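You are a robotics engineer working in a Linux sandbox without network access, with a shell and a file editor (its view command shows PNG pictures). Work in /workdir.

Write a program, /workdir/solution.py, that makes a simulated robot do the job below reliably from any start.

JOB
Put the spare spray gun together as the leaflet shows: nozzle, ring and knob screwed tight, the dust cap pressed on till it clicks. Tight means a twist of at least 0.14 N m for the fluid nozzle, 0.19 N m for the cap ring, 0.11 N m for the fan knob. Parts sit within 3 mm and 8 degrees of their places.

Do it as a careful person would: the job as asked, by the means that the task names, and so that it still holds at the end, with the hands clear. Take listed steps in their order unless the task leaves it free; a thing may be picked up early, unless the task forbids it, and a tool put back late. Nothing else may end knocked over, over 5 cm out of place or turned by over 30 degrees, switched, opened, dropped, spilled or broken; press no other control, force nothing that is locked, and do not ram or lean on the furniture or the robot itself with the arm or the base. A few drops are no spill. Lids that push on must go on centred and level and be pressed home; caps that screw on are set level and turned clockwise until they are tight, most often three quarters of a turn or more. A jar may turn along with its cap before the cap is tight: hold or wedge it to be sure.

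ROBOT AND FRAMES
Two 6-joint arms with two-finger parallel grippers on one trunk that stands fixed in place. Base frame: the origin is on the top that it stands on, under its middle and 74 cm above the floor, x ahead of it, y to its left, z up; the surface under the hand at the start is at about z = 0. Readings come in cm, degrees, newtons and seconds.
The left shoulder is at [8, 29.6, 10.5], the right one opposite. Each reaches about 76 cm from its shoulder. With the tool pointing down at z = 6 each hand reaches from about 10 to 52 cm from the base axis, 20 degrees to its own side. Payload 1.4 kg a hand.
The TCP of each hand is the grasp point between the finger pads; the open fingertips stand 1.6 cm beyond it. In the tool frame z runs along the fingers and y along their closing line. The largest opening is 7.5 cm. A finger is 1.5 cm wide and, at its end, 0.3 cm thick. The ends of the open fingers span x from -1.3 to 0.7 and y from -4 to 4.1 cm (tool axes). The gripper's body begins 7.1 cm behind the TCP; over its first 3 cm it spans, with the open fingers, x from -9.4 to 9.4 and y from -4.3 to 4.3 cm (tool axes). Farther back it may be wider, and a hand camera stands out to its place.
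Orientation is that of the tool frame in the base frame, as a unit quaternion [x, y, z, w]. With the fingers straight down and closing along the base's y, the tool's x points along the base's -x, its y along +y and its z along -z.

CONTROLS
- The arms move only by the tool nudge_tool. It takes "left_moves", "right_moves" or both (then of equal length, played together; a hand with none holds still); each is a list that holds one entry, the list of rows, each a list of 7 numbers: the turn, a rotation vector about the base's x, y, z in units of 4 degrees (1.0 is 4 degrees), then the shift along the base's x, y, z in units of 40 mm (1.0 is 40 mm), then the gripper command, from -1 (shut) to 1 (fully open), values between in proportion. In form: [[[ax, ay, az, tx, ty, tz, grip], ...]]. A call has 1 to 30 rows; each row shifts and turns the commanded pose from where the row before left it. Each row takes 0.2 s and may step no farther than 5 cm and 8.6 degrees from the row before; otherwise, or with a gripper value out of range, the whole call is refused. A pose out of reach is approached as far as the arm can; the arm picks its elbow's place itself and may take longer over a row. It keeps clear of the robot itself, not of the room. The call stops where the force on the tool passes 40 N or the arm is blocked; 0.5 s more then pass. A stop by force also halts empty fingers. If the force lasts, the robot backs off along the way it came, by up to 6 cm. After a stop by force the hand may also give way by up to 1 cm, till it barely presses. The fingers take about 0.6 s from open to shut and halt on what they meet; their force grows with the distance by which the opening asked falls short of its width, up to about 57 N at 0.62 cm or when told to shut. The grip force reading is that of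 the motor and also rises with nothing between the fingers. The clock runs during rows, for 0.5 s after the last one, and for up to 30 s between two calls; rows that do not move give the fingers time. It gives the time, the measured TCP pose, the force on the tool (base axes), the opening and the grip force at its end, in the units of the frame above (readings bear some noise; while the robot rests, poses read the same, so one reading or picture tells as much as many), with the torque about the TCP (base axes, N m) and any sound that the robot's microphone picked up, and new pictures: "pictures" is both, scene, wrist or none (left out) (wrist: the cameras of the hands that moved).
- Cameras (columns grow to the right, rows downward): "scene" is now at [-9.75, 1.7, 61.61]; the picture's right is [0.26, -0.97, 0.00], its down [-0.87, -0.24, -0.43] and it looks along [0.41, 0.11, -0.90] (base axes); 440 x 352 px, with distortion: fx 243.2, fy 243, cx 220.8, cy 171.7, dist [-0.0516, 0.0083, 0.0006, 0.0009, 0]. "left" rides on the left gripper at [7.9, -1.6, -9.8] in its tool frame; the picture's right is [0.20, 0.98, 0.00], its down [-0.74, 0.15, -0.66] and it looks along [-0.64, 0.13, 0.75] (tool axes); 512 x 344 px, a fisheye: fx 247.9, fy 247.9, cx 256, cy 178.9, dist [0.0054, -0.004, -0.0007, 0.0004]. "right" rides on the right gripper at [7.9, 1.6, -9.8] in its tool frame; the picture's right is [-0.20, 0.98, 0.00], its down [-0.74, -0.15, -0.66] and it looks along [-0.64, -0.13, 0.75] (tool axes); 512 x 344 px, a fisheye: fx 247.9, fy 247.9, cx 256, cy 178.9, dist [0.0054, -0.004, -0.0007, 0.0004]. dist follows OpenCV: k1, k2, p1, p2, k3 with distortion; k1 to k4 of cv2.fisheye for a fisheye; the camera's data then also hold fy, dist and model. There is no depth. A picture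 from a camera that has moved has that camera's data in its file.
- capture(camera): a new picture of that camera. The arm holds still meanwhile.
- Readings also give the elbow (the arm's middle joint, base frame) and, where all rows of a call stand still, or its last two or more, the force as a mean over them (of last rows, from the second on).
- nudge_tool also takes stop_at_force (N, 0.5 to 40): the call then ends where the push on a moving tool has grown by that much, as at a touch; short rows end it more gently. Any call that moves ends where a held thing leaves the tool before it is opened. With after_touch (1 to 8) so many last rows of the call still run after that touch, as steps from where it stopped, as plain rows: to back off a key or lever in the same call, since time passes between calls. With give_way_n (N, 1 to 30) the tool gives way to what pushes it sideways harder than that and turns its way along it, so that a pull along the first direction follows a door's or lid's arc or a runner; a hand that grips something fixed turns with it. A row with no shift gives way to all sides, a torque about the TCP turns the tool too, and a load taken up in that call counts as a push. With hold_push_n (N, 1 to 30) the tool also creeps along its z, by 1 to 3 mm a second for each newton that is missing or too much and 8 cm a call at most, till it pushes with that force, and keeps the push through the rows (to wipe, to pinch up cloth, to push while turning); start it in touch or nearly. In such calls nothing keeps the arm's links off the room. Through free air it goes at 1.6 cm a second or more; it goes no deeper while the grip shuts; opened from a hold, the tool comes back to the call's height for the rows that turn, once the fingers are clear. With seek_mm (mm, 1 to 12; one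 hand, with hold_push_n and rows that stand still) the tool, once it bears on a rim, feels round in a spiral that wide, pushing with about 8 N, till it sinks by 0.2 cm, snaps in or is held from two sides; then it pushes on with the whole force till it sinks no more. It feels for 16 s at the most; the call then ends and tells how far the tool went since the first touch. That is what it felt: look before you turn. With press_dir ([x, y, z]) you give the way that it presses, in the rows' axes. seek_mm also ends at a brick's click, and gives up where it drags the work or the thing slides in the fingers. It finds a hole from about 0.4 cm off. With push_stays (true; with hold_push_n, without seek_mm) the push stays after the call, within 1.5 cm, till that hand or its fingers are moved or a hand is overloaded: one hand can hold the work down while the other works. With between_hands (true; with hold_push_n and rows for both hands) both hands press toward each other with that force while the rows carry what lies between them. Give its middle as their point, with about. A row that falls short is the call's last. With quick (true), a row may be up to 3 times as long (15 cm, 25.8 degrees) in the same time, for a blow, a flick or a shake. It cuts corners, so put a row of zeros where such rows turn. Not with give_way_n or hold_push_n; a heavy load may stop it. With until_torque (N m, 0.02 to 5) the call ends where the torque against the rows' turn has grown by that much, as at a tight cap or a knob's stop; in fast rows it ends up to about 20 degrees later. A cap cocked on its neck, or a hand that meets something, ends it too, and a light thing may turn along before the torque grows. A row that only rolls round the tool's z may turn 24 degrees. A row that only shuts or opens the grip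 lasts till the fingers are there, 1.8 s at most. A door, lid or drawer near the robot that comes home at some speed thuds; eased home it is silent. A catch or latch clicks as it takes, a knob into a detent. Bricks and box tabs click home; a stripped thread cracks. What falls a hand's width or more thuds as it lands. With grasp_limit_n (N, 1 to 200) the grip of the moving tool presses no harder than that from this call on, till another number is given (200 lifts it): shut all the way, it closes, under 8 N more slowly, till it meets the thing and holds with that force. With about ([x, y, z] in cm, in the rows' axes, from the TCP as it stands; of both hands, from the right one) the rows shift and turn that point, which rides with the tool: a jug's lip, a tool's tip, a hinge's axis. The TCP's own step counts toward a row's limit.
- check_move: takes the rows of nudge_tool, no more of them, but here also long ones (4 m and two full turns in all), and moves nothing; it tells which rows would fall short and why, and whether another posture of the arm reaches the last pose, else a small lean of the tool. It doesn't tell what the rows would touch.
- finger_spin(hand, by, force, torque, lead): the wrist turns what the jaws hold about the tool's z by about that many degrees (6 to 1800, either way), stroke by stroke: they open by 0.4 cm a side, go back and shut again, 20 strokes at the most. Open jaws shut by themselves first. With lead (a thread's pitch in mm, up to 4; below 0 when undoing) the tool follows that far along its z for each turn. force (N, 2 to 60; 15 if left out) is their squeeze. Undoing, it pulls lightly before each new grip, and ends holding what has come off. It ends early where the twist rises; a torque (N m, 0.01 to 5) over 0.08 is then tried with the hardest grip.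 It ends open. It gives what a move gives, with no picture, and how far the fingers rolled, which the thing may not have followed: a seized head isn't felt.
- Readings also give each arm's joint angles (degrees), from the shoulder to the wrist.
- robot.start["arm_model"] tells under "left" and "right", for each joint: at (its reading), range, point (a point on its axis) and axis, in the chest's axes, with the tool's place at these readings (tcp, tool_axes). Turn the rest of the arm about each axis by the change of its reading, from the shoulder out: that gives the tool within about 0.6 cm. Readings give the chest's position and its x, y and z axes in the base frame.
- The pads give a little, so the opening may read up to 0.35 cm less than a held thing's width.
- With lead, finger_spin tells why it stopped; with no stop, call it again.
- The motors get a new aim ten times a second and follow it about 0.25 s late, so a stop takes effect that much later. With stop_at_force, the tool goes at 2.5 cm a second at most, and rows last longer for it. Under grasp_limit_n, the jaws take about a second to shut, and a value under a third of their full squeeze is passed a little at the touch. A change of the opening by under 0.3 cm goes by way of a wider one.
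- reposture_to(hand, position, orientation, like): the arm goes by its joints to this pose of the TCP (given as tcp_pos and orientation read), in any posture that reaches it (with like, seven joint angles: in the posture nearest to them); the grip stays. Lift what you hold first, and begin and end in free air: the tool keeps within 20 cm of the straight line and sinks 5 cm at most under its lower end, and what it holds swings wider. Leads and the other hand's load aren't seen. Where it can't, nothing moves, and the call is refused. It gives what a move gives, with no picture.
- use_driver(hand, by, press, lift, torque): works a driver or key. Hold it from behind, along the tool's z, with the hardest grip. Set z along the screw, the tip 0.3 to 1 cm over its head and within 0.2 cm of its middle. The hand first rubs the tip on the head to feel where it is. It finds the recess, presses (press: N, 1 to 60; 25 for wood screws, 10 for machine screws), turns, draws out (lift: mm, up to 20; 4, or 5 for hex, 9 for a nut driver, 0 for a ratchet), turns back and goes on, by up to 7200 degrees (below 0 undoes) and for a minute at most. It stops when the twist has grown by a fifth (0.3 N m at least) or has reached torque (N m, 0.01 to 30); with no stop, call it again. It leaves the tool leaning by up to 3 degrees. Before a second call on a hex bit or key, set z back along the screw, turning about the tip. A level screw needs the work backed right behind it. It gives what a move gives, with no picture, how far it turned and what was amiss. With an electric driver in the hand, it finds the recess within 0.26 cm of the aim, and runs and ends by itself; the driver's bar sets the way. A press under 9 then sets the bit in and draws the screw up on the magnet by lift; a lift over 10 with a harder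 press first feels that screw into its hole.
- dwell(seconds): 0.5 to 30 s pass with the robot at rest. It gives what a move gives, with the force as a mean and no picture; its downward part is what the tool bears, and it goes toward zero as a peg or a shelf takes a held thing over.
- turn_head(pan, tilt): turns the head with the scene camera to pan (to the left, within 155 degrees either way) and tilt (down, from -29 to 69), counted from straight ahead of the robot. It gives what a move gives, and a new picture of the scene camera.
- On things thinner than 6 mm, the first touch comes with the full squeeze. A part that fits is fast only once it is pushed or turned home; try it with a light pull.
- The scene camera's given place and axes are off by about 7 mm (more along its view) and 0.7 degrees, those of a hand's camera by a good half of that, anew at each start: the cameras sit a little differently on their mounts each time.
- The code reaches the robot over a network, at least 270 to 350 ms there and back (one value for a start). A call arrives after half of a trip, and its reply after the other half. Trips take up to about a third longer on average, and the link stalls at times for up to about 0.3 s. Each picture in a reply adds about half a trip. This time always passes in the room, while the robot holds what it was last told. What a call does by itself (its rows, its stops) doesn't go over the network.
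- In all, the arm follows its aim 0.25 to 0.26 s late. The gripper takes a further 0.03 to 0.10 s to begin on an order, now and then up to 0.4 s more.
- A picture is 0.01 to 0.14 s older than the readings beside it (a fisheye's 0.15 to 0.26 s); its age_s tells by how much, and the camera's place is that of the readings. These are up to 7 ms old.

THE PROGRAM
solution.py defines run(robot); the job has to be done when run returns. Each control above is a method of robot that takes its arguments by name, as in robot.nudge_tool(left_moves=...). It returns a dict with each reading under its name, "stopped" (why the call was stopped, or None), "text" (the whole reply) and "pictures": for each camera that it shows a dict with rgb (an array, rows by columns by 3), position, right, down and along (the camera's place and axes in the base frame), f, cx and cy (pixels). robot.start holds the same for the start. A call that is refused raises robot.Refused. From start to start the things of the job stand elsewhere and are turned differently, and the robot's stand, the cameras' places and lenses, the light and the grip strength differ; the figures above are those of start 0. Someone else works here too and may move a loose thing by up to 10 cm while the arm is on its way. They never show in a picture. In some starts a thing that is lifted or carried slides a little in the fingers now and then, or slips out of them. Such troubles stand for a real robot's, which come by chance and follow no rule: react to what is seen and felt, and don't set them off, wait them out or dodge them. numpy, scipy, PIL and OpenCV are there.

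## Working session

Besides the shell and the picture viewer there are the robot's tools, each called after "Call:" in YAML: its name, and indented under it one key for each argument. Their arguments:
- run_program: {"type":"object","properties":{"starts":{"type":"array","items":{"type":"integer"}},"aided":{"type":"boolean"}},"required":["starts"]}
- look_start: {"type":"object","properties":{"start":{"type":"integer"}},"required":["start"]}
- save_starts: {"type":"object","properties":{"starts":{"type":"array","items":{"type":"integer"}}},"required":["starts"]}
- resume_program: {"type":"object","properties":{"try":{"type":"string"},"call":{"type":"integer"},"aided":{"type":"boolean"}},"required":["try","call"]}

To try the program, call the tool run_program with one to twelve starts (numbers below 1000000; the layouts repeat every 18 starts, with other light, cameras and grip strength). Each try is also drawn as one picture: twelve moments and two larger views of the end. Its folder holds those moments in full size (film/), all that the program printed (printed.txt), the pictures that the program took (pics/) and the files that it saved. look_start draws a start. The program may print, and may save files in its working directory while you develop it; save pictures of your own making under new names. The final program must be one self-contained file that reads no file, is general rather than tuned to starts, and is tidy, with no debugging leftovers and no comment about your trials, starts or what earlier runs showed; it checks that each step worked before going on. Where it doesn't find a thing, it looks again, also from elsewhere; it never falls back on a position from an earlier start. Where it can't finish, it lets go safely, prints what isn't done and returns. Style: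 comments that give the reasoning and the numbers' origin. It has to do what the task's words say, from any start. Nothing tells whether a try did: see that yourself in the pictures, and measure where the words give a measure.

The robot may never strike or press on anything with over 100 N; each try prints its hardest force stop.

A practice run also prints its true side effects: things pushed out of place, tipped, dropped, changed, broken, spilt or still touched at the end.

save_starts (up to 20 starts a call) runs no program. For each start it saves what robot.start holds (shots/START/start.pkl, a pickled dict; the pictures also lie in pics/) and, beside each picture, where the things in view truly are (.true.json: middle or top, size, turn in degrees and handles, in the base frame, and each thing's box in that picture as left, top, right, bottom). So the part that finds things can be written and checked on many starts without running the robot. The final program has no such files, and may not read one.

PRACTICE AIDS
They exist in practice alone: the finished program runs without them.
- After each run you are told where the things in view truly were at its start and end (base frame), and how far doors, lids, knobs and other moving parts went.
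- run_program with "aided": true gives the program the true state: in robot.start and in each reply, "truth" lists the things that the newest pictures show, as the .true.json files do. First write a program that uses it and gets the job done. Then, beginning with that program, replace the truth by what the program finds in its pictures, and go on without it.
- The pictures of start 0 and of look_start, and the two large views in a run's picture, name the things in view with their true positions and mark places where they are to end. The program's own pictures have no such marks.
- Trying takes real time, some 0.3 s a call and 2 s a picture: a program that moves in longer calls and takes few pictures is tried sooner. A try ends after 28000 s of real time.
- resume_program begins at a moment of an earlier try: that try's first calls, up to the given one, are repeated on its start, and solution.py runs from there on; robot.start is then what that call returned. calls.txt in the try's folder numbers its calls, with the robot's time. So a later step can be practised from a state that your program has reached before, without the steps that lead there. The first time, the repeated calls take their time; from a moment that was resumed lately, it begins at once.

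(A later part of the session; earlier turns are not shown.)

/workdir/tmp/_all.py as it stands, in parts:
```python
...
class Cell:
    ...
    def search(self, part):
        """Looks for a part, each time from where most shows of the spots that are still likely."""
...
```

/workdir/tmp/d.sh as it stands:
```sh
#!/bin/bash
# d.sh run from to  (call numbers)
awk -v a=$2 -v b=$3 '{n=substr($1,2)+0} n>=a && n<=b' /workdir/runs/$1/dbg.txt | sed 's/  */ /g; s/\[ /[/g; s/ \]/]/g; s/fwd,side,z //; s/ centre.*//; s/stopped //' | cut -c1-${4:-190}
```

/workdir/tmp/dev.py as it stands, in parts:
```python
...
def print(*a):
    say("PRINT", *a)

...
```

```bash
cd /workdir; cat > tmp/stars.py <<'E'
import glob,re,sys,numpy as np
ends={}
for d in sorted(glob.glob('runs/*/dbg.txt')):
    n=int(d.split('/')[1][:3])
    if n<int(sys.argv[1]): continue
    part=None; seq=[]
    for l in open(d):
        m=re.search(r'\] +take (?!off)(.*)',l)
        if m: part=m[1].strip()
        m=re.search(r'\] +(from|sink|star) fwd,side,z \[(.*?)\]',l)
        if m:
            if m[1]=='from' and seq: seq.append(('|',None))
            seq.append((m[1],np.array(m[2].split(),float))); call=l.split()[0]
        elif seq and (' sits ' in l or 'PRINT' in l):
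            ok='None' not in l and 'PRINT' not in l
            if ok: ends.setdefault(part,[]).append(seq[-1][1][:2])
            if any(k=='star' for k,_ in seq) or not ok:
                print(d.split('/')[1],call,part,'OK' if ok else 'BAD',' '.join(k[:2]+('' if v is None else '(%.2f %.2f %.2f)'%tuple(v)) for k,v in seq)[:330])
            seq=[]
for p,v in ends.items():
    v=np.array(v); r=np.linalg.norm(v,axis=1); print(p,len(v),'mean',v.mean(0).round(2),'sd',v.std(0).round(2),'max',np.sort(r)[-4:].round(2))
E
python tmp/stars.py 12; grep -n "STUD\|NEEDLE_TOP\|POST_TOP\|ARM_TOP" src/c_shapes.py; grep -n SLACK src/j_plan.py
```

```text
012_start0 [43 air baffle BAD si(0.03 -0.05 17.64) si(0.07 -0.01 16.81) si(0.09 0.01 15.92) si(0.03 -0.04 15.55) si(0.05 -0.03 15.51) si(0.06 -0.03 15.52) si(0.07 0.00 15.52) si(0.06 0.04 15.51) si(0.04 0.01 15.51) si(0.04 -0.01 15.52)
012_start0 [63 air baffle BAD si(0.02 -0.03 17.58) si(0.08 -0.05 16.78) si(0.03 0.04 15.91) si(0.05 -0.00 15.51) si(0.05 -0.01 15.52) si(0.07 0.05 15.52) si(0.11 0.02 15.51) si(0.09 0.06 15.52) si(0.09 -0.01 15.52) si(0.11 0.09 15.51)
012_start0 [80 air baffle BAD si(-0.02 -0.06 17.50) si(-0.01 0.08 16.84) si(0.02 0.01 16.14) si(0.05 -0.01 15.57) si(0.03 0.05 15.50) si(0.09 -0.03 15.51) si(0.09 0.07 15.51) si(0.06 -0.02 15.52) si(0.08 0.00 15.52) si(0.12 0.12 15.50)
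012_start0 [103 air baffle BAD si(0.03 0.03 17.67) si(0.04 -0.03 16.71) si(0.02 0.00 15.71) si(0.04 -0.00 15.50) si(0.06 0.03 15.48) si(0.08 0.04 15.49) si(0.08 0.04 15.48) si(0.08 0.05 15.47) si(0.10 -0.04 15.49)
012_start0 [122 air baffle BAD si(-0.06 0.00 17.58) si(0.02 0.00 16.78) si(0.02 0.04 16.02) si(0.00 -0.08 15.53) si(0.01 -0.01 15.52) si(0.06 0.03 15.50) si(0.12 -0.00 15.50) si(0.11 0.00 15.51) si(0.10 -0.03 15.51) si(0.10 -0.01 15.52)
012_start0 [140 air baffle BAD si(-0.00 -0.05 17.70) si(0.00 0.01 16.99) si(-0.01 0.01 16.16) si(0.02 -0.03 15.52) si(0.04 0.02 15.52) si(0.09 0.04 15.49) si(0.11 0.02 15.50) si(0.07 0.00 15.50) si(0.07 -0.07 15.50) si(0.08 0.04 15.50)
012_start0 [160 air baffle BAD si(0.05 0.01 17.61) si(0.04 0.01 17.10) si(0.03 -0.07 16.34) si(0.05 0.02 15.50) si(0.05 -0.03 15.48) si(0.10 -0.04 15.48) si(0.10 -0.05 15.52) si(0.11 0.04 15.51) si(0.10 -0.05 15.53) si(0.11 -0.06 15.50)
012_start0 [181 air baffle BAD si(0.01 -0.06 17.55) si(0.01 0.01 16.85) si(0.01 -0.03 16.22) si(-0.02 -0.03 15.57) si(0.00 0.01 15.51) si(0.07 0.07 15.51) si(0.04 -0.03 15.52) si(0.04 -0.04 15.53) si(0.05 0.03 15.51) si(0.05 0.02 15.51)
012_start0 [200 air baffle BAD si(0.01 -0.04 17.66) si(0.02 0.07 16.78) si(0.01 0.01 15.85) si(0.01 -0.05 15.53) si(0.03 0.01 15.51) si(0.03 0.03 15.51) si(0.08 -0.04 15.51) si(0.09 0.07 15.49) si(0.08 0.04 15.51) si(0.06 -0.00 15.51)
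012_start0 [217 air baffle BAD si(0.00 0.04 17.69) si(0.04 0.01 17.10) si(-0.02 -0.03 16.17) si(0.01 -0.01 15.49) si(0.01 -0.01 15.49) si(0.04 -0.01 15.46) si(0.04 -0.01 15.49) si(0.07 -0.03 15.49) si(0.08 -0.04 15.50) si(0.07 -0.02 15.50)
012_start1 [43 air baffle BAD si(-0.03 0.01 17.56) si(-0.03 -0.09 16.82) si(-0.01 0.02 16.03) si(0.02 -0.01 15.44) si(0.03 -0.08 15.44) si(0.02 -0.11 15.44) si(0.03 -0.04 15.42) si(0.04 -0.03 15.43) si(0.03 -0.10 15.44) si(0.03 -0.09 15.43)
012_start1 [68 air baffle BAD si(0.06 -0.05 17.57) si(-0.01 0.02 16.77) si(-0.02 0.01 16.06) si(0.00 0.01 15.46) si(0.00 0.01 15.45) si(0.04 -0.05 15.44) si(0.06 0.01 15.45) si(0.02 -0.05 15.43) si(0.05 -0.10 15.43) si(0.02 -0.07 15.42)
012_start1 [88 air baffle BAD si(0.00 -0.04 17.59) si(-0.01 0.10 16.81) si(-0.02 -0.01 15.95) si(-0.01 0.01 15.46) si(-0.00 -0.02 15.45) si(0.07 0.03 15.47) si(0.07 0.02 15.49) si(0.07 0.04 15.47) si(0.04 0.02 15.46) si(0.05 -0.00 15.46)
012_start1 [114 air baffle BAD si(-0.06 0.02 17.66) si(0.01 -0.03 16.88) si(-0.04 -0.03 16.02) si(0.03 -0.02 15.50) si(0.06 -0.03 15.49) si(0.06 -0.00 15.49) si(0.06 -0.07 15.47) si(0.05 -0.03 15.47) si(0.04 -0.03 15.46) si(0.04 -0.06 15.46)
012_start1 [132 air baffle BAD si(0.02 -0.03 17.67) si(0.01 0.01 16.83) si(0.04 0.02 15.99) si(0.03 -0.05 15.44) si(0.03 -0.05 15.44) si(0.03 -0.06 15.43) si(0.03 -0.07 15.43) si(0.03 -0.06 15.43) si(0.04 -0.07 15.43) si(0.03 -0.06 15.43)
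012_start1 [151 air baffle BAD si(0.05 0.01 17.61) si(-0.02 -0.02 16.81) si(0.08 -0.02 15.99) si(0.03 -0.01 15.47) si(0.04 -0.02 15.45) si(0.05 -0.04 15.45) si(0.05 -0.06 15.44) si(0.04 -0.07 15.43) si(0.03 -0.05 15.43) si(0.05 -0.11 15.43)
012_start1 [172 air baffle BAD si(-0.04 0.01 17.56) si(0.02 -0.05 16.78) si(-0.04 0.06 16.12) si(0.01 0.07 15.48) si(0.01 0.06 15.46) si(0.04 -0.09 15.46) si(0.04 -0.08 15.47) si(0.03 -0.07 15.44) si(0.01 -0.13 15.43) si(0.04 -0.07 15.45)
012_start1 [194 air baffle BAD si(0.00 -0.02 17.58) si(-0.03 0.02 16.97) si(-0.00 -0.05 16.41) si(0.02 -0.01 15.67) si(-0.04 -0.05 15.45) si(0.03 -0.09 15.44) si(0.05 -0.03 15.46) si(0.03 -0.09 15.47) si(0.01 -0.03 15.45) si(0.05 -0.09 15.46)
012_start1 [213 air baffle BAD si(-0.03 -0.05 17.56) si(-0.05 0.01 16.75) si(-0.01 -0.06 15.99) si(0.00 0.03 15.47) si(0.00 0.01 15.47) si(0.04 0.04 15.49) si(0.05 -0.03 15.49) si(0.04 -0.04 15.49) si(0.03 -0.07 15.44) si(0.02 -0.08 15.44)
012_start1 [236 air baffle BAD si(0.01 0.03 17.68) si(-0.02 -0.09 17.11) si(-0.03 0.06 16.18) si(0.00 0.05 15.44) si(-0.01 -0.09 15.42) si(0.00 -0.06 15.41) si(0.01 -0.06 15.42) si(0.06 -0.03 15.45) si(0.04 0.01 15.44) si(0.04 -0.03 15.44)
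012_start10 [46 air baffle BAD si(-0.02 -0.02 17.55) si(-0.09 0.06 16.80) si(-0.09 0.04 15.98) si(-0.03 0.02 15.51) si(-0.03 0.05 15.49) si(-0.00 0.07 15.50) si(-0.01 0.03 15.50) si(-0.01 0.03 15.49) si(0.00 0.03 15.49) si(-0.01 0.03 15.50)
012_start10 [63 air baffle BAD si(-0.04 0.02 17.65) si(0.02 0.02 16.79) si(0.02 -0.04 16.02) si(0.01 -0.02 15.52) si(0.01 -0.01 15.50) si(-0.01 -0.02 15.51) si(-0.01 -0.03 15.51) si(-0.03 0.04 15.50) si(-0.01 0.08 15.52) si(-0.00 0.02 15.50)
012_start10 [84 air baffle BAD si(0.02 0.04 17.59) si(-0.04 0.01 16.81) si(-0.03 -0.01 16.02) si(-0.05 0.00 15.47) si(-0.05 0.02 15.46) si(-0.04 0.04 15.46) si(-0.01 -0.00 15.46) si(-0.01 0.00 15.47) si(-0.03 0.02 15.46) si(-0.00 0.01 15.46)
012_start10 [101 air baffle BAD si(0.00 -0.05 17.54) si(-0.05 0.01 16.75) si(-0.06 0.03 15.98) si(-0.00 -0.05 15.51) si(-0.01 0.04 15.49) si(-0.00 -0.05 15.49) si(-0.01 -0.01 15.48) si(-0.02 -0.02 15.48) si(-0.01 0.03 15.49) si(-0.01 0.00 15.49)
012_start10 [120 air baffle BAD si(-0.00 -0.05 17.57) si(-0.06 -0.05 16.79) si(0.02 0.02 16.14) si(-0.06 0.04 15.53) si(-0.01 -0.01 15.53) si(0.00 0.00 15.53) si(-0.01 0.03 15.52) si(-0.04 -0.07 15.51) si(-0.03 0.02 15.50) si(-0.01 -0.04 15.52)
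012_start10 [138 air baffle BAD si(0.01 -0.06 17.57) si(-0.01 0.05 16.89) si(-0.04 0.05 16.15) si(-0.04 0.00 15.50) si(-0.01 0.03 15.49) si(0.06 0.04 15.49) si(0.05 0.02 15.49) si(0.07 0.04 15.50) si(0.06 0.07 15.50) si(0.06 0.03 15.50)
012_start10 [157 air baffle BAD si(-0.06 -0.01 17.60) si(-0.01 -0.05 16.72) si(0.01 -0.00 15.98) si(0.03 0.01 15.48) si(0.02 0.01 15.47) si(0.08 0.02 15.46) si(0.08 0.01 15.47) si(0.06 -0.04 15.47) si(0.05 -0.05 15.47) si(0.06 -0.04 15.47)
012_start10 [180 air baffle BAD si(0.09 0.01 17.60) si(-0.03 0.10 16.83) si(-0.02 -0.02 16.14) si(-0.02 0.08 15.52) si(-0.01 -0.05 15.47) si(0.01 0.01 15.47) si(0.02 0.02 15.48) si(0.03 0.01 15.47) si(0.04 0.06 15.47) si(0.03 0.01 15.48)
012_start10 [200 air baffle BAD si(0.07 -0.01 17.54) si(0.06 -0.07 16.87) si(0.08 -0.01 16.09) si(0.05 -0.02 15.44) si(0.07 0.00 15.43) si(0.13 -0.05 15.43) si(0.11 0.05 15.41) si(0.11 -0.03 15.42) si(0.14 -0.05 15.43) si(0.16 -0.04 15.43)
012_start10 [222 air baffle BAD si(-0.01 0.03 17.58) si(0.06 -0.01 16.86) si(0.05 0.06 16.11) si(0.01 -0.11 15.46) si(0.02 -0.00 15.46) si(0.03 -0.00 15.45) si(0.03 -0.02 15.45) si(0.04 0.01 15.46) si(0.02 -0.02 15.45) si(0.04 -0.00 15.45)
012_start11 [41 air baffle BAD si(0.01 0.01 17.61) si(0.09 -0.05 17.15) si(0.07 0.02 16.56) si(0.07 0.02 15.94) si(0.06 -0.02 15.62) si(0.07 -0.04 15.61) si(0.08 -0.05 15.63) si(0.08 -0.03 15.61) si(0.05 -0.01 15.62) si(0.08 -0.03 15.63) si(0.09 -0.02 15.63)
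012_start11 [58 air baffle BAD si(-0.04 -0.00 17.61) si(0.06 -0.02 17.11) si(0.01 0.02 16.53) si(-0.02 -0.00 15.75) si(0.01 0.02 15.55) si(0.10 0.06 15.55) si(0.09 0.07 15.55) si(0.08 0.06 15.55) si(0.05 0.00 15.54) si(0.07 -0.02 15.54)
012_start11 [78 air baffle BAD si(-0.07 -0.02 17.60) si(0.06 -0.06 17.11) si(0.03 -0.03 16.39) si(0.03 0.02 15.58) si(0.03 -0.02 15.56) si(0.08 0.00 15.56) si(0.06 -0.02 15.55) si(0.06 -0.00 15.57) si(0.07 0.03 15.56) si(0.06 -0.03 15.58)
012_start11 [96 air baffle BAD si(-0.01 -0.02 17.56) si(0.00 -0.02 16.95) si(0.02 -0.01 16.26) si(0.01 -0.02 15.59) si(0.01 0.03 15.57) si(0.05 -0.01 15.57) si(0.06 -0.05 15.56) si(0.05 -0.03 15.57) si(0.05 -0.05 15.57) si(0.08 -0.01 15.57)
012_start11 [113 air baffle BAD si(0.04 -0.02 17.56) si(0.01 0.05 16.77) si(0.02 -0.00 16.01) si(0.07 -0.01 15.56) si(0.06 -0.05 15.57) si(0.06 -0.04 15.56) si(0.06 -0.02 15.57) si(0.05 -0.04 15.55) si(0.10 0.00 15.56) si(0.09 -0.01 15.56)
012_start11 [130 air baffle BAD si(-0.01 0.02 17.49) si(0.01 0.02 16.66) si(0.01 0.03 15.91) si(0.07 -0.03 15.56) si(0.07 0.00 15.55) si(0.11 0.02 15.57) si(0.11 -0.01 15.55) si(0.09 -0.02 15.56) si(0.09 -0.01 15.56) si(0.12 0.01 15.55)
012_start11 [151 air baffle BAD si(-0.03 -0.02 17.64) si(0.03 0.08 17.09) si(0.03 0.09 16.48) si(0.07 0.07 15.75) si(0.04 0.01 15.57) si(0.05 0.06 15.57) si(0.06 0.00 15.56) si(0.07 0.05 15.57) si(0.07 0.01 15.58) si(0.09 -0.02 15.55)
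012_start11 [169 air baffle BAD si(0.03 0.03 17.56) si(-0.01 -0.07 16.89) si(-0.03 -0.01 16.12) si(0.01 0.03 15.60) si(0.01 0.00 15.58) si(0.07 -0.06 15.59) si(0.05 -0.02 15.58) si(0.06 -0.04 15.59) si(0.05 -0.01 15.58) si(0.06 -0.04 15.59)
012_start11 [189 air baffle BAD si(0.02 0.04 17.61) si(0.01 -0.01 16.90) si(0.02 0.01 16.15) si(0.03 0.01 15.59) si(0.03 -0.05 15.56) si(0.06 -0.01 15.58) si(0.08 -0.05 15.58) si(0.09 -0.02 15.58) si(0.07 -0.05 15.57) si(0.09 -0.02 15.58)
012_start11 [207 air baffle BAD si(0.02 -0.07 17.64) si(0.03 0.09 17.13) si(-0.01 -0.01 16.40) si(-0.00 0.01 15.74) si(0.02 -0.03 15.57) si(0.08 -0.02 15.57) si(0.07 -0.04 15.58) si(0.10 0.01 15.58) si(0.10 -0.01 15.59) si(0.10 0.01 15.58)
012_start13 [41 air baffle BAD si(-0.06 0.01 17.50) si(-0.07 0.00 16.75) si(-0.02 -0.05 16.11) si(-0.03 -0.08 15.63) si(-0.02 -0.05 15.63) si(0.02 -0.08 15.62) si(0.02 -0.02 15.62) si(0.05 -0.06 15.62) si(0.03 -0.07 15.62) si(0.05 -0.06 15.62)
012_start13 [64 air baffle BAD si(-0.02 -0.03 17.52) si(-0.01 -0.05 16.72) si(0.01 0.03 15.92) si(0.06 0.02 15.63) si(0.03 0.02 15.61) si(0.03 -0.06 15.60) si(0.03 -0.03 15.60) si(0.03 -0.06 15.61) si(0.05 -0.02 15.62) si(0.03 0.00 15.60)
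012_start13 [82 air baffle BAD si(-0.05 -0.00 17.56) si(0.00 -0.02 16.87) si(0.01 -0.05 16.06) si(0.03 -0.01 15.63) si(0.02 -0.01 15.62) si(0.03 -0.03 15.60) si(0.03 -0.04 15.62) si(0.06 -0.01 15.62) si(0.03 -0.04 15.62) si(0.03 -0.04 15.61)
012_start13 [100 air baffle BAD si(0.01 -0.01 17.61) si(-0.02 0.10 16.89) si(-0.02 -0.01 16.10) si(-0.03 0.04 15.64) si(-0.02 0.02 15.63) si(0.00 0.06 15.62) si(0.09 0.04 15.63) si(0.09 0.04 15.62) si(0.08 0.05 15.62) si(0.08 -0.00 15.62)
012_start13 [119 air baffle BAD si(0.03 0.05 17.60) si(-0.01 0.01 16.82) si(0.00 -0.02 16.07) si(0.03 0.07 15.64) si(0.03 -0.02 15.63) si(0.07 -0.04 15.65) si(0.10 -0.05 15.65) si(0.09 -0.03 15.64) si(0.10 -0.03 15.65) si(0.09 -0.06 15.65)
012_start13 [142 air baffle BAD si(-0.00 0.07 17.52) si(0.06 -0.02 16.95) si(-0.01 -0.01 16.22) si(0.05 -0.03 15.68) si(0.06 -0.03 15.65) si(0.08 -0.06 15.66) si(0.06 -0.05 15.66) si(0.08 0.03 15.67) si(0.07 0.00 15.67) si(0.08 0.00 15.66)
012_start13 [160 air baffle BAD si(0.03 0.01 17.66) si(0.06 0.05 17.17) si(0.01 -0.01 16.48) si(0.05 -0.04 15.79) si(0.07 -0.01 15.64) si(0.10 -0.05 15.64) si(0.10 -0.06 15.64) si(0.11 -0.03 15.64) si(0.11 -0.06 15.64) si(0.10 -0.12 15.64)
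012_start13 [179 air baffle BAD si(-0.00 -0.03 17.67) si(0.01 0.06 16.89) si(0.05 0.03 16.11) si(0.01 -0.02 15.63) si(0.02 -0.01 15.63) si(0.05 -0.01 15.62) si(0.08 0.01 15.62) si(0.08 0.03 15.61) si(0.08 0.03 15.61) si(0.08 0.03 15.61)
012_start13 [206 air baffle BAD si(-0.04 0.01 17.49) si(0.07 -0.12 17.17) si(0.05 -0.07 16.75) si(-0.01 -0.06 16.27) si(0.04 -0.08 15.70) si(0.03 -0.07 15.65) si(0.06 -0.09 15.66) si(0.05 -0.09 15.65) si(0.06 -0.05 15.64) si(0.03 -0.07 15.65) si(0.05 -0.05 15.64)
012_start13 [228 air baffle BAD si(-0.02 0.01 17.56) si(-0.05 0.02 16.86) si(-0.04 -0.05 16.03) si(-0.02 -0.07 15.66) si(-0.02 -0.04 15.64) si(0.01 -0.03 15.65) si(0.01 -0.02 15.65) si(0.02 -0.01 15.65) si(0.05 0.01 15.65) si(0.04 -0.04 15.67)
012_start14 [300 dust cap BAD si(-0.08 0.03 19.79) si(0.17 0.16 19.67) si(0.08 0.11 19.31) si(0.07 0.10 18.77) si(0.12 0.15 18.55) si(0.12 0.07 18.49) si(0.10 0.04 18.29) si(0.08 0.17 18.20) si(0.13 0.09 18.08) si(0.13 0.11 17.98)
012_start17 [43 air baffle BAD si(0.06 0.00 17.57) si(-0.09 0.08 17.29) si(-0.04 -0.10 16.83) si(-0.02 -0.10 16.34) si(-0.02 -0.08 15.79) si(-0.02 -0.09 15.71) si(0.01 0.01 15.69) si(0.01 -0.07 15.70) si(0.03 -0.11 15.71) si(0.04 -0.04 15.70) si(0.03 -0.06 15.70)
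012_start17 [61 air baffle BAD si(-0.04 -0.02 17.57) si(-0.00 0.01 16.86) si(-0.00 0.03 16.03) si(0.00 0.02 15.72) si(0.01 0.00 15.70) si(0.02 -0.00 15.72) si(0.03 0.08 15.71) si(0.04 0.06 15.71) si(0.06 0.09 15.72) si(0.05 0.00 15.72)
012_start17 [80 air baffle BAD si(0.01 0.05 17.62) si(-0.01 -0.03 16.87) si(-0.04 -0.01 16.21) si(-0.01 -0.03 15.75) si(-0.01 -0.05 15.75) si(-0.01 0.06 15.74) si(0.08 -0.04 15.74) si(0.05 -0.03 15.75) si(0.04 -0.04 15.74) si(0.04 -0.04 15.74)
012_start17 [102 air baffle BAD si(-0.01 0.01 17.64) si(-0.02 -0.01 16.72) si(0.01 0.01 15.83) si(0.01 0.05 15.74) si(0.02 0.10 15.73) si(0.02 0.04 15.73) si(0.01 0.05 15.74) si(0.03 0.06 15.74) si(0.04 0.06 15.74)
012_start17 [124 air baffle BAD si(0.01 -0.05 17.59) si(0.04 -0.00 16.98) si(-0.02 -0.01 16.26) si(-0.00 -0.01 15.80) si(-0.00 -0.01 15.78) si(0.01 0.05 15.76) si(0.04 0.01 15.77) si(0.07 -0.01 15.78) si(0.04 -0.05 15.78) si(0.03 -0.06 15.80)
012_start17 [143 air baffle BAD si(-0.03 0.04 17.64) si(-0.00 0.02 16.89) si(0.01 0.00 16.05) si(-0.05 -0.05 15.75) si(0.01 0.03 15.74) si(0.01 0.03 15.74) si(0.03 0.06 15.74) si(0.02 -0.04 15.75) si(0.03 -0.03 15.75) si(0.03 -0.04 15.76)
012_start17 [162 air baffle BAD si(-0.03 0.04 17.54) si(0.04 0.03 16.94) si(0.03 -0.03 16.21) si(0.01 -0.01 15.76) si(-0.00 0.02 15.74) si(-0.01 0.04 15.74) si(0.01 0.04 15.74) si(0.00 0.02 15.74) si(0.01 0.00 15.75) si(-0.01 -0.01 15.75)
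012_start17 [183 air baffle BAD si(0.02 0.01 17.57) si(0.02 0.04 16.88) si(0.04 0.02 16.34) si(-0.05 0.09 15.77) si(-0.04 0.02 15.76) si(0.02 0.05 15.75) si(0.03 0.12 15.75) si(0.02 0.00 15.76) si(0.01 -0.00 15.76) si(0.01 0.02 15.76)
012_start17 [203 air baffle BAD si(-0.05 0.01 17.59) si(-0.01 0.01 16.92) si(-0.06 -0.05 16.14) si(-0.00 0.07 15.74) si(-0.03 0.04 15.73) si(-0.01 0.12 15.71) si(0.00 0.13 15.71) si(-0.01 0.13 15.71) si(-0.01 0.06 15.72) si(0.02 -0.02 15.73)
012_start17 [221 air baffle BAD si(-0.01 -0.02 17.58) si(0.00 -0.03 16.75) si(-0.05 0.03 15.99) si(-0.02 -0.04 15.78) si(-0.01 0.00 15.75) si(0.00 -0.03 15.76) si(0.01 -0.02 15.76) si(0.03 0.04 15.76) si(0.04 -0.01 15.76)
012_start2 [44 air baffle BAD si(-0.03 -0.02 17.67) si(0.12 -0.03 16.97) si(0.11 0.04 16.22) si(0.14 -0.01 15.57) si(0.13 -0.01 15.56) si(0.14 -0.08 15.53) si(0.14 -0.06 15.54) si(0.13 -0.06 15.54) si(0.12 -0.08 15.54) si(0.13 -0.06 15.54)
012_start2 [64 air baffle BAD si(-0.00 -0.03 17.57) si(0.01 0.04 16.94) si(0.01 0.03 16.12) si(-0.01 -0.05 15.58) si(0.01 0.00 15.56) si(0.09 -0.11 15.57) si(0.12 -0.07 15.58) si(0.11 -0.05 15.58) si(0.11 -0.12 15.57) si(0.10 -0.02 15.58)
012_start2 [85 air baffle BAD si(0.00 -0.01 17.69) si(-0.02 0.05 16.94) si(-0.04 0.03 16.10) si(-0.01 -0.01 15.58) si(0.01 -0.03 15.59) si(0.07 -0.03 15.55) si(0.10 0.04 15.57) si(0.09 -0.03 15.54) si(0.11 -0.05 15.54) si(0.11 -0.09 15.57)
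012_start2 [106 air baffle BAD si(0.03 0.01 17.69) si(0.00 -0.01 17.00) si(-0.02 0.00 16.18) si(0.02 0.00 15.61) si(0.01 -0.03 15.59) si(0.07 -0.10 15.59) si(0.07 -0.07 15.59) si(0.07 -0.07 15.59) si(0.06 -0.05 15.59) si(0.05 -0.07 15.61)
012_start2 [127 air baffle BAD si(0.00 -0.03 17.61) si(-0.04 0.06 16.99) si(-0.00 -0.01 16.35) si(-0.07 -0.06 15.63) si(-0.03 -0.03 15.58) si(0.05 -0.00 15.60) si(0.05 -0.06 15.60) si(0.05 -0.05 15.60) si(0.05 -0.11 15.58) si(0.05 -0.08 15.59)
012_start2 [149 air baffle BAD si(-0.05 -0.00 17.52) si(0.07 0.03 17.19) si(0.08 -0.12 17.15) si(-0.08 -0.09 16.33) si(0.07 0.05 15.63) si(0.05 -0.05 15.58) si(0.05 -0.12 15.59) si(0.06 -0.10 15.59) si(0.05 -0.10 15.59) si(0.05 -0.06 15.60) si(0.05 -0.08 15.60)
012_start2 [167 air baffle BAD si(0.02 0.03 17.51) si(-0.06 0.00 16.74) si(-0.08 -0.05 15.92) si(-0.07 -0.03 15.60) si(-0.03 -0.04 15.55) si(0.03 0.01 15.58) si(0.06 -0.12 15.57) si(0.07 -0.05 15.57) si(0.05 -0.04 15.58) si(0.06 -0.13 15.56)
012_start2 [188 air baffle BAD si(-0.00 0.06 17.48) si(0.05 0.01 17.00) si(0.06 -0.07 16.53) si(0.04 -0.01 15.90) si(0.08 -0.02 15.58) si(0.09 -0.02 15.57) si(0.09 -0.02 15.57) si(0.09 0.03 15.57) si(0.09 -0.13 15.54) si(0.09 -0.05 15.57) si(0.08 -0.09 15.57)
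012_start2 [206 air baffle BAD si(-0.03 -0.03 17.65) si(-0.01 0.07 16.89) si(-0.04 -0.03 16.09) si(-0.03 -0.02 15.60) si(0.01 -0.04 15.58) si(0.03 -0.01 15.60) si(0.06 -0.03 15.60) si(0.06 -0.02 15.60) si(0.05 -0.03 15.59) si(0.06 -0.12 15.58)
012_start2 [229 air baffle BAD si(0.01 -0.04 17.59) si(0.02 -0.04 16.86) si(0.03 -0.00 16.13) si(0.03 0.02 15.58) si(0.04 -0.01 15.57) si(0.06 -0.01 15.57) si(0.03 -0.03 15.57) si(0.03 -0.01 15.57) si(0.02 -0.06 15.57) si(0.03 -0.02 15.57)
012_start3 [67 nozzle seal BAD si(0.04 -0.03 17.48) si(0.03 0.03 17.18) si(-0.01 -0.06 16.55) si(0.00 -0.05 16.52) si(0.03 -0.05 16.50) si(0.04 -0.11 16.51) si(0.03 -0.10 16.50) si(0.04 -0.00 16.51) si(0.03 -0.12 16.51)
012_start4 [45 air baffle BAD si(-0.01 -0.04 17.52) si(0.04 0.04 17.17) si(-0.08 0.01 16.61) si(0.03 0.02 16.12) si(0.01 -0.01 15.60) si(0.00 -0.01 15.58) si(0.01 -0.01 15.58) si(0.01 0.04 15.59) si(0.01 -0.05 15.57) si(0.01 -0.05 15.58) si(0.01 -0.04 15.58)
012_start4 [66 air baffle BAD si(-0.01 0.05 17.67) si(-0.00 -0.07 16.94) si(0.04 -0.03 16.21) si(0.04 -0.05 15.63) si(0.04 -0.07 15.58) si(0.05 0.00 15.57) si(0.04 0.02 15.57) si(0.02 -0.02 15.57) si(0.04 -0.14 15.59) si(0.04 -0.14 15.58)
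012_start4 [86 air baffle BAD si(0.03 -0.03 17.69) si(0.06 0.01 17.13) si(-0.04 -0.02 16.31) si(0.04 -0.03 15.59) si(0.03 -0.04 15.57) si(0.04 -0.07 15.57) si(0.05 -0.02 15.56) si(0.03 -0.02 15.57) si(0.02 -0.05 15.57) si(0.03 -0.08 15.58)
012_start4 [104 air baffle BAD si(0.04 -0.03 17.71) si(-0.01 -0.08 16.91) si(0.02 -0.00 16.23) si(-0.03 0.05 15.70) si(-0.04 -0.01 15.59) si(0.08 -0.01 15.55) si(0.07 0.01 15.56) si(0.04 -0.04 15.57) si(0.07 -0.04 15.56) si(0.07 -0.02 15.56)
012_start4 [125 air baffle BAD si(0.04 0.03 17.53) si(-0.01 -0.03 16.77) si(-0.03 0.02 15.97) si(0.01 0.01 15.60) si(-0.00 -0.02 15.56) si(0.01 0.01 15.56) si(0.02 -0.04 15.57) si(0.01 -0.08 15.56) si(0.03 0.00 15.55) si(0.02 0.04 15.56)
012_start4 [146 air baffle BAD si(0.03 -0.01 17.68) si(-0.04 -0.02 17.02) si(0.02 0.04 16.42) si(-0.01 -0.06 15.77) si(0.04 0.02 15.59) si(0.03 -0.05 15.57) si(0.05 -0.04 15.56) si(0.03 0.04 15.58) si(0.03 -0.06 15.56) si(0.05 -0.04 15.58)
012_start4 [164 air baffle BAD si(0.07 -0.00 17.55) si(0.09 0.01 17.10) si(0.01 -0.07 16.39) si(-0.00 0.02 15.63) si(-0.00 -0.06 15.56) si(0.04 -0.05 15.55) si(0.02 -0.11 15.56) si(0.04 -0.13 15.56) si(0.02 -0.09 15.56) si(0.04 -0.06 15.56)
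012_start4 [187 air baffle BAD si(-0.04 0.03 17.58) si(0.01 0.01 16.90) si(0.03 -0.06 16.29) si(0.02 -0.02 15.72) si(0.03 0.03 15.58) si(0.04 -0.04 15.57) si(0.05 -0.11 15.58) si(0.06 0.00 15.58) si(0.06 -0.14 15.57) si(0.06 -0.07 15.58)
012_start4 [206 air baffle BAD si(0.02 -0.06 17.56) si(-0.07 -0.02 16.86) si(-0.07 -0.01 16.34) si(-0.06 -0.07 15.66) si(-0.04 -0.05 15.56) si(0.03 -0.10 15.55) si(0.01 -0.07 15.54) si(0.01 -0.10 15.56) si(0.03 -0.09 15.55) si(0.03 -0.05 15.59)
012_start4 [225 air baffle BAD si(-0.02 -0.01 17.68) si(-0.04 -0.00 16.94) si(-0.05 0.01 16.04) si(-0.05 -0.01 15.57) si(-0.01 -0.02 15.55) si(0.07 0.03 15.54) si(0.03 -0.05 15.53) si(0.04 -0.03 15.54) si(0.02 -0.03 15.55) si(0.05 -0.10 15.54)
012_start7 [40 air baffle BAD si(-0.04 -0.02 17.61) si(-0.01 0.05 16.83) si(-0.01 -0.04 16.08) si(0.05 0.05 15.67) si(0.01 0.02 15.65) si(0.06 -0.04 15.65) si(0.06 0.01 15.66) si(0.06 0.02 15.66) si(0.04 -0.02 15.67) si(0.05 -0.04 15.67)
012_start7 [62 air baffle BAD si(0.01 -0.06 17.67) si(0.01 -0.06 16.88) si(-0.00 -0.01 16.11) si(0.04 0.07 15.65) si(0.03 0.05 15.64) si(0.06 0.04 15.65) si(0.12 0.07 15.65) si(0.11 -0.05 15.68) si(0.07 -0.06 15.68) si(0.07 -0.06 15.68)
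012_start7 [80 air baffle BAD si(-0.01 0.07 17.54) si(0.06 0.04 16.81) si(0.05 0.01 16.09) si(0.02 -0.02 15.66) si(0.04 -0.01 15.65) si(0.09 -0.04 15.66) si(0.07 -0.03 15.66) si(0.09 -0.02 15.66) si(0.08 -0.03 15.66) si(0.09 -0.05 15.67)
012_start7 [97 air baffle BAD si(0.03 -0.05 17.52) si(0.01 0.00 16.69) si(0.04 -0.02 15.89) si(0.03 0.01 15.61) si(0.03 -0.03 15.61) si(0.10 -0.02 15.62) si(0.07 -0.05 15.61) si(0.10 -0.11 15.63) si(0.09 -0.10 15.63) si(0.07 -0.05 15.62)
012_start7 [115 air baffle BAD si(-0.04 -0.05 17.62) si(0.08 0.05 16.77) si(0.07 -0.04 15.88) si(0.08 0.04 15.65) si(0.11 0.02 15.63) si(0.11 0.01 15.64) si(0.10 -0.04 15.66) si(0.10 -0.02 15.66) si(0.09 -0.02 15.65)
012_start7 [136 air baffle BAD si(-0.00 -0.05 17.55) si(0.04 0.03 17.16) si(0.05 -0.05 16.51) si(0.07 0.01 15.99) si(0.07 -0.00 15.66) si(0.07 -0.02 15.65) si(0.07 -0.04 15.63) si(0.07 0.00 15.64) si(0.09 -0.02 15.67) si(0.09 -0.06 15.67) si(0.10 -0.08 15.67)
012_start7 [153 air baffle BAD si(-0.03 -0.00 17.61) si(-0.02 0.02 16.75) si(0.00 -0.02 15.87) si(0.07 -0.04 15.66) si(0.07 -0.06 15.65) si(0.05 -0.04 15.66) si(0.08 -0.06 15.66) si(0.06 -0.03 15.65) si(0.07 -0.08 15.66)
012_start7 [173 air baffle BAD si(0.01 -0.00 17.55) si(0.01 -0.01 16.80) si(0.01 0.06 16.03) si(0.03 -0.02 15.65) si(0.05 0.01 15.63) si(0.12 -0.02 15.64) si(0.11 -0.05 15.64) si(0.10 -0.03 15.64) si(0.12 -0.10 15.65) si(0.07 -0.08 15.64)
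012_start7 [191 air baffle BAD si(-0.00 0.01 17.63) si(0.06 -0.04 16.88) si(0.03 0.06 16.09) si(0.06 -0.03 15.62) si(0.07 -0.04 15.61) si(0.08 -0.05 15.61) si(0.09 -0.04 15.62) si(0.08 -0.05 15.61) si(0.08 -0.07 15.63) si(0.08 -0.05 15.62)
012_start7 [212 air baffle BAD si(0.06 -0.01 17.62) si(0.04 0.04 17.17) si(0.08 -0.03 16.53) si(0.08 0.01 15.91) si(0.13 -0.02 15.60) si(0.13 -0.01 15.60) si(0.14 -0.04 15.58) si(0.16 0.03 15.59) si(0.16 -0.01 15.59) si(0.13 -0.06 15.57) si(0.13 -0.07 15.57)
016_start0 [142 fluid nozzle OK fr(0.02 0.07 17.61) si(-0.00 -0.07 17.22) si(0.04 -0.01 17.21) st(0.04 0.21 16.71) si(0.04 0.17 16.71)
016_start13 [270 dust cap OK fr(-0.02 0.04 20.08) si(-0.08 -0.02 19.80) si(0.00 -0.02 19.43) si(-0.01 0.07 18.95) si(0.01 -0.11 18.41) si(-0.00 -0.06 18.21) st(0.10 -0.07 17.88) si(0.09 -0.01 17.86)
016_start2 [335 fan knob OK fr(0.03 -0.04 13.62) si(0.07 0.02 13.09) si(0.06 -0.04 13.04) st(0.05 -0.01 12.63)
016_start7 [70 nozzle seal BAD fr(0.03 -0.01 17.64) si(0.20 0.11 17.31) si(0.24 0.10 17.26) st(0.38 0.11 17.20) st(0.36 0.00 17.21) st(0.39 0.08 17.19) st(0.37 0.12 17.19) st(0.36 0.18 17.17)
016_start7 [85 nozzle seal OK fr(0.03 0.01 17.62) si(0.15 0.01 17.12) si(0.16 -0.03 17.08) st(0.05 -0.02 16.24) si(0.19 -0.07 16.14)
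022_start1 [271 fluid nozzle OK fr(-0.05 0.00 17.49) si(0.15 -0.17 17.30) st(0.05 0.04 16.78) si(0.03 0.03 16.81)
022_start14 [366 dust cap OK fr(-0.01 0.04 19.94) si(0.08 0.03 19.28) si(0.05 -0.01 18.59) si(0.07 0.07 18.54) st(-0.03 0.06 18.05) si(0.02 0.08 17.47) si(-0.02 0.03 17.09)
022_start3 [159 fluid nozzle OK fr(0.04 -0.00 17.61) si(-0.01 -0.10 17.21) si(-0.00 -0.08 17.20) st(0.03 0.09 16.72) si(0.06 0.03 16.70)
022_start3 [421 fan knob BAD fr(0.01 0.04 13.61) si(-0.10 -0.05 13.00) si(-0.08 -0.06 12.98) st(-0.13 0.05 12.97)
022_start4 [141 nozzle seal OK fr(-0.02 -0.02 17.70) si(0.06 -0.00 17.26) si(0.07 -0.01 17.24) st(0.05 -0.13 16.50) si(0.04 -0.19 16.39)
023_start11 [209 cap ring OK fr(-0.03 -0.00 17.75) si(-0.01 -0.08 17.61) st(0.08 -0.07 17.04) si(0.02 -0.09 16.37) si(-0.05 0.07 15.69) si(0.02 -0.01 15.11) si(-0.04 0.05 14.58) si(-0.04 0.07 14.57)
023_start11 [454 fan knob OK fr(0.01 0.14 13.47) si(0.02 -0.23 13.23) st(0.26 -0.27 13.21) st(0.23 0.04 12.66) si(0.21 0.00 12.65)
023_start17 [312 fan knob OK fr(0.02 -0.04 13.66) si(-0.14 0.08 13.15) si(0.04 0.12 13.14) st(0.28 0.04 12.59) si(0.24 0.02 12.59)
023_start20 [317 dust cap OK fr(-0.04 0.01 19.97) si(0.06 0.01 19.64) si(0.11 -0.05 19.23) si(0.12 0.06 18.48) si(0.12 -0.03 18.45) st(0.08 -0.04 17.86) si(0.01 -0.03 17.17) si(0.03 0.03 17.02)
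023_start20 [355 fan knob OK fr(0.03 -0.02 13.57) si(0.06 -0.13 13.08) si(0.15 -0.04 12.98) st(0.09 -0.19 12.57)
023_start30 [94 fluid nozzle OK fr(-0.01 -0.02 17.61) si(0.15 -0.08 17.26) si(0.36 -0.03 17.25) st(0.34 0.05 17.25) st(0.38 -0.02 17.24) st(0.34 -0.06 17.24) st(-0.05 -0.02 16.67) si(-0.07 0.02 16.69)
023_start30 [271 dust cap OK fr(-0.05 -0.04 19.97) si(0.09 0.01 19.27) si(0.11 0.02 18.58) si(0.07 -0.01 18.42) st(0.06 0.02 17.70) si(-0.02 -0.02 17.06) si(-0.01 -0.04 17.04)
023_start30 [320 fan knob OK fr(-0.06 0.03 13.53) si(0.13 0.06 13.15) si(0.13 0.01 13.13) st(0.05 -0.02 12.63) si(0.06 0.01 12.60)
023_start34 [313 fan knob OK fr(0.02 -0.06 13.66) si(0.02 0.02 13.12) si(0.05 0.05 13.06) st(0.00 0.08 12.61)
023_start7 [207 cap ring OK fr(0.04 -0.02 17.69) si(-0.01 0.09 16.88) si(0.02 0.01 16.16) si(-0.02 -0.09 15.96) st(-0.03 -0.11 15.22) si(-0.03 -0.03 14.59) si(-0.02 -0.01 14.60)
023_start7 [292 dust cap OK fr(-0.02 0.06 19.96) si(0.05 -0.03 19.20) si(0.07 -0.02 18.53) si(0.06 -0.03 18.53) st(0.02 -0.12 17.95) si(-0.06 0.03 17.20) si(-0.01 0.01 17.10)
029_start110 [215 cap ring OK fr(-0.02 -0.03 17.63) si(0.03 0.06 17.12) si(0.16 -0.05 16.52) si(0.04 0.10 16.08) si(0.05 0.03 16.03) st(0.09 0.04 15.46) si(-0.05 -0.04 14.85) si(-0.03 -0.04 14.56)
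029_start20 [90 fluid nozzle OK fr(-0.03 0.03 17.56) si(0.04 -0.04 17.18) si(0.01 0.07 17.00) st(0.00 0.09 16.73)
039_start113 [69 nozzle seal OK fr(0.03 0.08 17.49) si(0.15 -0.08 17.29) st(-0.04 -0.12 16.81) si(-0.05 -0.04 16.80)
042_start119 [203 cap ring OK fr(-0.00 0.02 17.73) si(0.03 0.07 17.02) si(0.03 0.05 16.20) si(0.06 -0.01 16.11) st(-0.06 -0.02 15.39) si(-0.05 0.10 14.90) si(-0.02 0.04 14.58)
042_start119 [359 fan knob OK fr(-0.01 0.03 13.60) si(-0.07 0.02 13.42) st(0.28 0.03 12.60) si(0.09 -0.03 12.61)
042_start124 [363 fan knob BAD fr(-0.02 -0.00 13.54) si(0.32 0.03 13.29) st(0.47 -0.06 13.27) st(0.56 0.07 13.26) st(0.92 0.22 12.96) si(0.92 0.25 12.96) st(0.96 0.20 12.53)
042_start569 [102 fluid nozzle OK fr(-0.03 0.01 17.63) si(0.17 0.04 17.33) si(0.34 -0.00 17.30) st(0.40 0.06 17.31) st(0.41 -0.02 17.32) st(-0.02 -0.06 16.77) si(-0.03 0.04 16.77)
air baffle 53 mean [ 0.03 -0.  ] sd [0.04 0.04] max [0.11 0.11 0.11 0.11]
nozzle seal 52 mean [ 0.05 -0.01] sd [0.06 0.04] max [0.15 0.19 0.2  0.28]
fluid nozzle 49 mean [0.03 0.01] sd [0.04 0.04] max [0.1  0.16 0.16 0.17]
air cap 49 mean [0.07 0.02] sd [0.04 0.05] max [0.17 0.17 0.19 0.19]
cap ring 49 mean [-0.01 -0.  ] sd [0.03 0.04] max [0.09 0.09 0.11 0.13]
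dust cap 71 mean [ 0.01 -0.01] sd [0.03 0.04] max [0.09 0.11 0.15 0.16]
fan knob 40 mean [ 0.09 -0.01] sd [0.06 0.05] max [0.21 0.21 0.24 0.25]
48:HEAD_TOP, POST_TOP, NEEDLE_TOP = 15.2, 17.2, 18.3
49:STUD, ARM_TOP, STUD_TOP = vec(0, -6.62, 0), 12.0, 13.2
61:       lathe([(0.46, HEAD_TOP), (0.46, POST_TOP)], "steel", 16),
62:       lathe([(0.1, POST_TOP), (0.1, NEEDLE_TOP)], "steel", 8, traced=False),
63:       block((-1.4, 1.4), (-8.05, -2.3), (9.2, ARM_TOP), "steel", 0.2),
64:       lathe([(0.32, ARM_TOP), (0.32, STUD_TOP)], "steel", 12, at=STUD),
68:            box((-2.7, 4.4), (-2.7, 2.7), (7.8, 13.2)), box((-1.5, 1.5), (-8.1, 0), (9.2, ARM_TOP)),
69:            pillar(0.35, (ARM_TOP, STUD_TOP), STUD), pillar(1.9, (13, HEAD_TOP)), pillar(0.5, (15, NEEDLE_TOP))]
9:SLACK = 2.3                         # how much wider than a part the fingers open
34:    return arm.clearance(postures, [part.name, "berth", *skip], part.width + SLACK, touching)
```

```bash
cd /workdir; bash tmp/d.sh 042_start128 68 112 170; echo ....; bash tmp/d.sh 042_start128 315 360 170; echo; grep -c "" runs/042_start129/dbg.txt; grep "PRINT\|regrip\|screwed" runs/042_start129/dbg.txt | cut -c1-150
```

```text
[69 122s] sits nozzle seal [-0.02 -0.02 16.32] foot 16.12 lean 0 yaw -26 TRUE [30.5, 4.0, 16.2] foot 16.0 yaw -118.0 tilt 0
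[69 122s] PRINT the nozzle seal is on
[69 122s] plan fluid nozzle 0.095 left heading -109 pitch 45 [42.22 1.42 1.09] foot -0.02 lean 0 yaw -19
[69 122s] take fluid nozzle
[71 130s] look 0.00 [42.77 2.99 1.1] foot -0.01 lean 0 yaw 12 TRUE [46.7, -1.4, 1.1] foot 0.0 yaw 148.0 tilt 0
[71 130s] PRINT the fluid nozzle is not where it was seen
[72 132s] plan fluid nozzle 0.12 left heading -60 pitch 30 [48.64 -1.53 1.17] foot 0.06 lean 0 yaw 30
[72 132s] take fluid nozzle
[74 137s] look 0.85 [48.73 -1.48 1.16] foot 0.05 lean 1 yaw 29 TRUE [46.7, -1.4, 1.1] foot 0.0 yaw 148.0 tilt 0
[76 139s] look 0.76 [48.96 -1.63 0.99] foot -0.11 lean 0 yaw 58 TRUE [46.7, -1.4, 1.1] foot 0.0 yaw 148.0 tilt 0
[76 139s] PRINT there is less room round the fluid nozzle than it seemed
[78 142s] plan fluid nozzle 0.019 right heading 28 pitch 45 [48.96 -1.63 0.99] foot -0.11 lean 0 yaw 58
[81 153s] gun True [-1.43 0.35 0.17 0.05 -1.07 0.58]
[83 158s] gun True [-0.23 -0.11 -0.19 -0.48 0.05 0.01]
[87 170s] gun True [0.11 -0.14 0.19 0.14 -0.2 0.09]
[89 174s] calibrated right gun [31.62 3.69 -1.06] {'r cap': ([22.0, 6.0], 0.9), ' ring': ([36.0, -16.0], 0.89), 't cap': ([44.0, -34.0], 0.9), ' knob': ([42.0, 11.0], 0.9
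[89 174s] plan fluid nozzle 0.12 right heading 72 pitch 40 [47.92 -2.11 1.1] foot -0.01 lean 0 yaw -18
[89 174s] take fluid nozzle
[91 182s] look 0.81 [47.8 -2.26 1.22] foot 0.11 lean 0 yaw 25 TRUE [46.7, -1.4, 1.1] foot 0.0 yaw 148.0 tilt 0
[91 182s] PRINT there is less room round the fluid nozzle than it seemed
[92 184s] plan fluid nozzle 0.26 left heading -65 pitch 30 [47.8 -2.26 1.22] foot 0.11 lean 0 yaw 25
[93 191s] take fluid nozzle
[95 196s] look 0.78 [47.7 -2.26 1.22] foot 0.11 lean 0 yaw 28 TRUE [46.7, -1.4, 1.1] foot 0.0 yaw 148.0 tilt 0
[97 198s] look 0.78 [47.7 -2.01 1.32] foot 0.21 lean 1 yaw 27 TRUE [46.7, -1.4, 1.1] foot 0.0 yaw 148.0 tilt 0
[99 201s] look 0.67 [48.31 -2.62 0.98] foot -0.13 lean 1 yaw 21 TRUE [46.7, -1.4, 1.1] foot 0.0 yaw 148.0 tilt 0
[103 207s] shut 1.8 30 F [2.3 -1.8 3.3]
[106 211s] load True change [0.01 -0.05 -0.02 0.91 0.08 -0.01] 1.8 TRUE [47.1, -1.2, 4.1] foot 3.0 yaw 148.0 tilt 1
[108 216s] load True change [0. 0. 0. 0.21 0.05 0.01] [-0.06 0.03 20.69] lean [0.14 -0.21] yaw 45 F [1.9 -1.6 0.5] gap 1.8 TRUE [30.5, 4.1, 21.7] foot 20.6 yaw 165.0 tilt
[110 218s] load True change [0. -0.01 -0. 0.03 0.09 0.03] [-0.16 0.02 18.78] lean [0.53 -0.01] yaw 45 F [1.7 -2.6 1.] gap 1.8 TRUE [30.4, 4.1, 19.8] foot 18.7 yaw 165.0 t
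....
[315 696s] load True change [-0.02 -0. 0.07 0.38 0.05 0.] 3.63 TRUE [42.5, -33.7, 6.8] foot 5.0 yaw 74.0 tilt 2
[317 702s] horns -0.1 gun y 89 TRUE [30.5, 4.0, 17.8] foot 16.0 yaw 91.0 tilt 0
[317 702s] load True change [-0.02 -0. 0.04 0.38 0.11 -0.] [0.06 -0.27 21.89] lean [0.01 0.19] yaw 69 F [-1.3 -2.5 -2.5] gap 3.63 TRUE [30.8, 3.9, 23.5] foot 21.8 yaw 142
[319 704s] horns -0.5 gun y 89 TRUE [30.5, 4.0, 17.8] foot 16.0 yaw 91.0 tilt 0
[319 704s] load True change [-0. -0. 0.01 0.23 -0.12 -0.] [0.12 0.3 19.96] lean [0.05 -0.61] yaw 69 F [2.6 2.8 2.9] gap 3.63 TRUE [30.4, 4.3, 21.6] foot 19.8 yaw 142.0 ti
[322 708s] horns -0.1 gun y 89 TRUE [30.5, 4.0, 17.8] foot 16.0 yaw 91.0 tilt 0
[322 708s] load True change [0. -0. 0. 0.08 -0.27 0.] [0.33 -0. 19.72] lean [-2.02 0.02] yaw 69 F [1.3 3. 3.8] gap 3.63 TRUE [30.7, 4.3, 21.4] foot 19.6 yaw 142.0 tilt 2
[327 714s] PRINT something holds the right hand off its goal
[329 718s] PRINT something holds the right hand back
[331 719s] horns -0.1 gun y 89 TRUE [30.5, 4.0, 17.8] foot 16.0 yaw 90.0 tilt 0
[331 719s] load True change [-0.01 -0. 0. 0.11 -0. -0.] [-0.5 -0.03 19.83] lean [3.87 -0.18] yaw 69 F [0. -1.7 -2.3] gap 3.6 TRUE [30.3, 3.7, 21.5] foot 19.6 yaw 142.0 ti
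[333 721s] horns -0.6 gun y 89 TRUE [30.5, 4.0, 17.8] foot 16.0 yaw 89.0 tilt 0
[333 721s] load True change [-0. -0. 0. 0.09 0.07 -0.01] [-0.69 -0.1 19.75] lean [1.37 0.5] yaw 69 F [2.7 3.5 2.8] gap 3.6 TRUE [30.2, 3.5, 21.4] foot 19.6 yaw 142.0 tilt
[337 726s] horns -0.4 gun y 89 TRUE [30.5, 4.0, 17.8] foot 16.0 yaw 89.0 tilt 0
[337 726s] load True change [-0.01 0. 0. 0.04 -0.1 0.] [-0.03 0.03 18.77] lean [0.37 -0.02] yaw 69 F [1.3 3.3 2.6] gap 3.6 TRUE [30.5, 4.1, 20.4] foot 18.7 yaw 142.0 tilt
[339 729s] from [-0.03 -0.03 18.91] lean [-0.05 0.21] yaw 69 F [0.9 2.3 2.2] gap 3.6
[340 731s] sink [-0.07 0.14 18.08] lean [0.02 -0.38] yaw 69 F [0.9 3.2 1.7] gap 3.6
[341 732s] sink [-0.11 0.07 17.31] lean [-0.15 -0.12] yaw 69 F [3. 2.7 1.3] gap 3.6
[342 734s] sink [-0.03 -0.01 17.04] lean [-0.57 0.05] yaw 69 F [0.1 -0.7 0.8] gap 3.6
[346 739s] sits dust cap [-0.01 -0.04 18.78] foot 17.05 lean 1 yaw 69 TRUE [30.5, 4.0, 18.7] foot 17.0 yaw 143.0 tilt 0
[354 750s] regrip dust cap right pitch -45 [110. -4.] gap 3.6
[360 759s] sounds ['snap'] TRUE [30.5, 4.0, 17.8] foot 16.0 yaw 88.0 tilt 0
[360 759s] PRINT the dust cap is on
[360 759s] plan fan knob 0.24 right heading 99 pitch 45 [41.91 11.41 1.04] foot -0.07 lean 0 yaw 0
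[360 759s] take fan knob

252
[45 85s] PRINT the air baffle is on
[72 128s] PRINT the nozzle seal is on
[109 189s] regrip fluid nozzle right pitch -30 [ 85. -24.] gap 1.83
[174 368s]   screwed fluid nozzle [ 0.    0.   17.55] foot 16.45 lean 0 yaw -66 TRUE [29.3, -14.5, 17.5] foot 16.4 yaw 100.0 tilt 0
[174 368s] PRINT the fluid nozzle is on
[211 444s] PRINT the air cap is on
[251 516s] regrip cap ring right pitch -30 [ 97. -27.] gap 4.64
[287 645s]   screwed cap ring [ 0.    0.   15.44] foot 14.03 lean 0 yaw 22 TRUE [29.3, -14.5, 15.4] foot 14.0 yaw -97.0 tilt 0
[287 645s] PRINT the cap ring is on
[324 705s] regrip dust cap right pitch -35 [ 87. -17.] gap 3.55
[330 714s] PRINT the dust cap is on
[361 767s] regrip fan knob right pitch -15 [ -6. -45.] gap 2.26
[542 1242s]   screwed fan knob [ 0.   -6.62 13.14] foot 12.03 lean 0 yaw -72 TRUE [34.0, -19.2, 13.1] foot 12.0 yaw 14.0 tilt 0
[542 1242s] PRINT the fan knob is on
[543 1246s] PRINT the gun is put together
```

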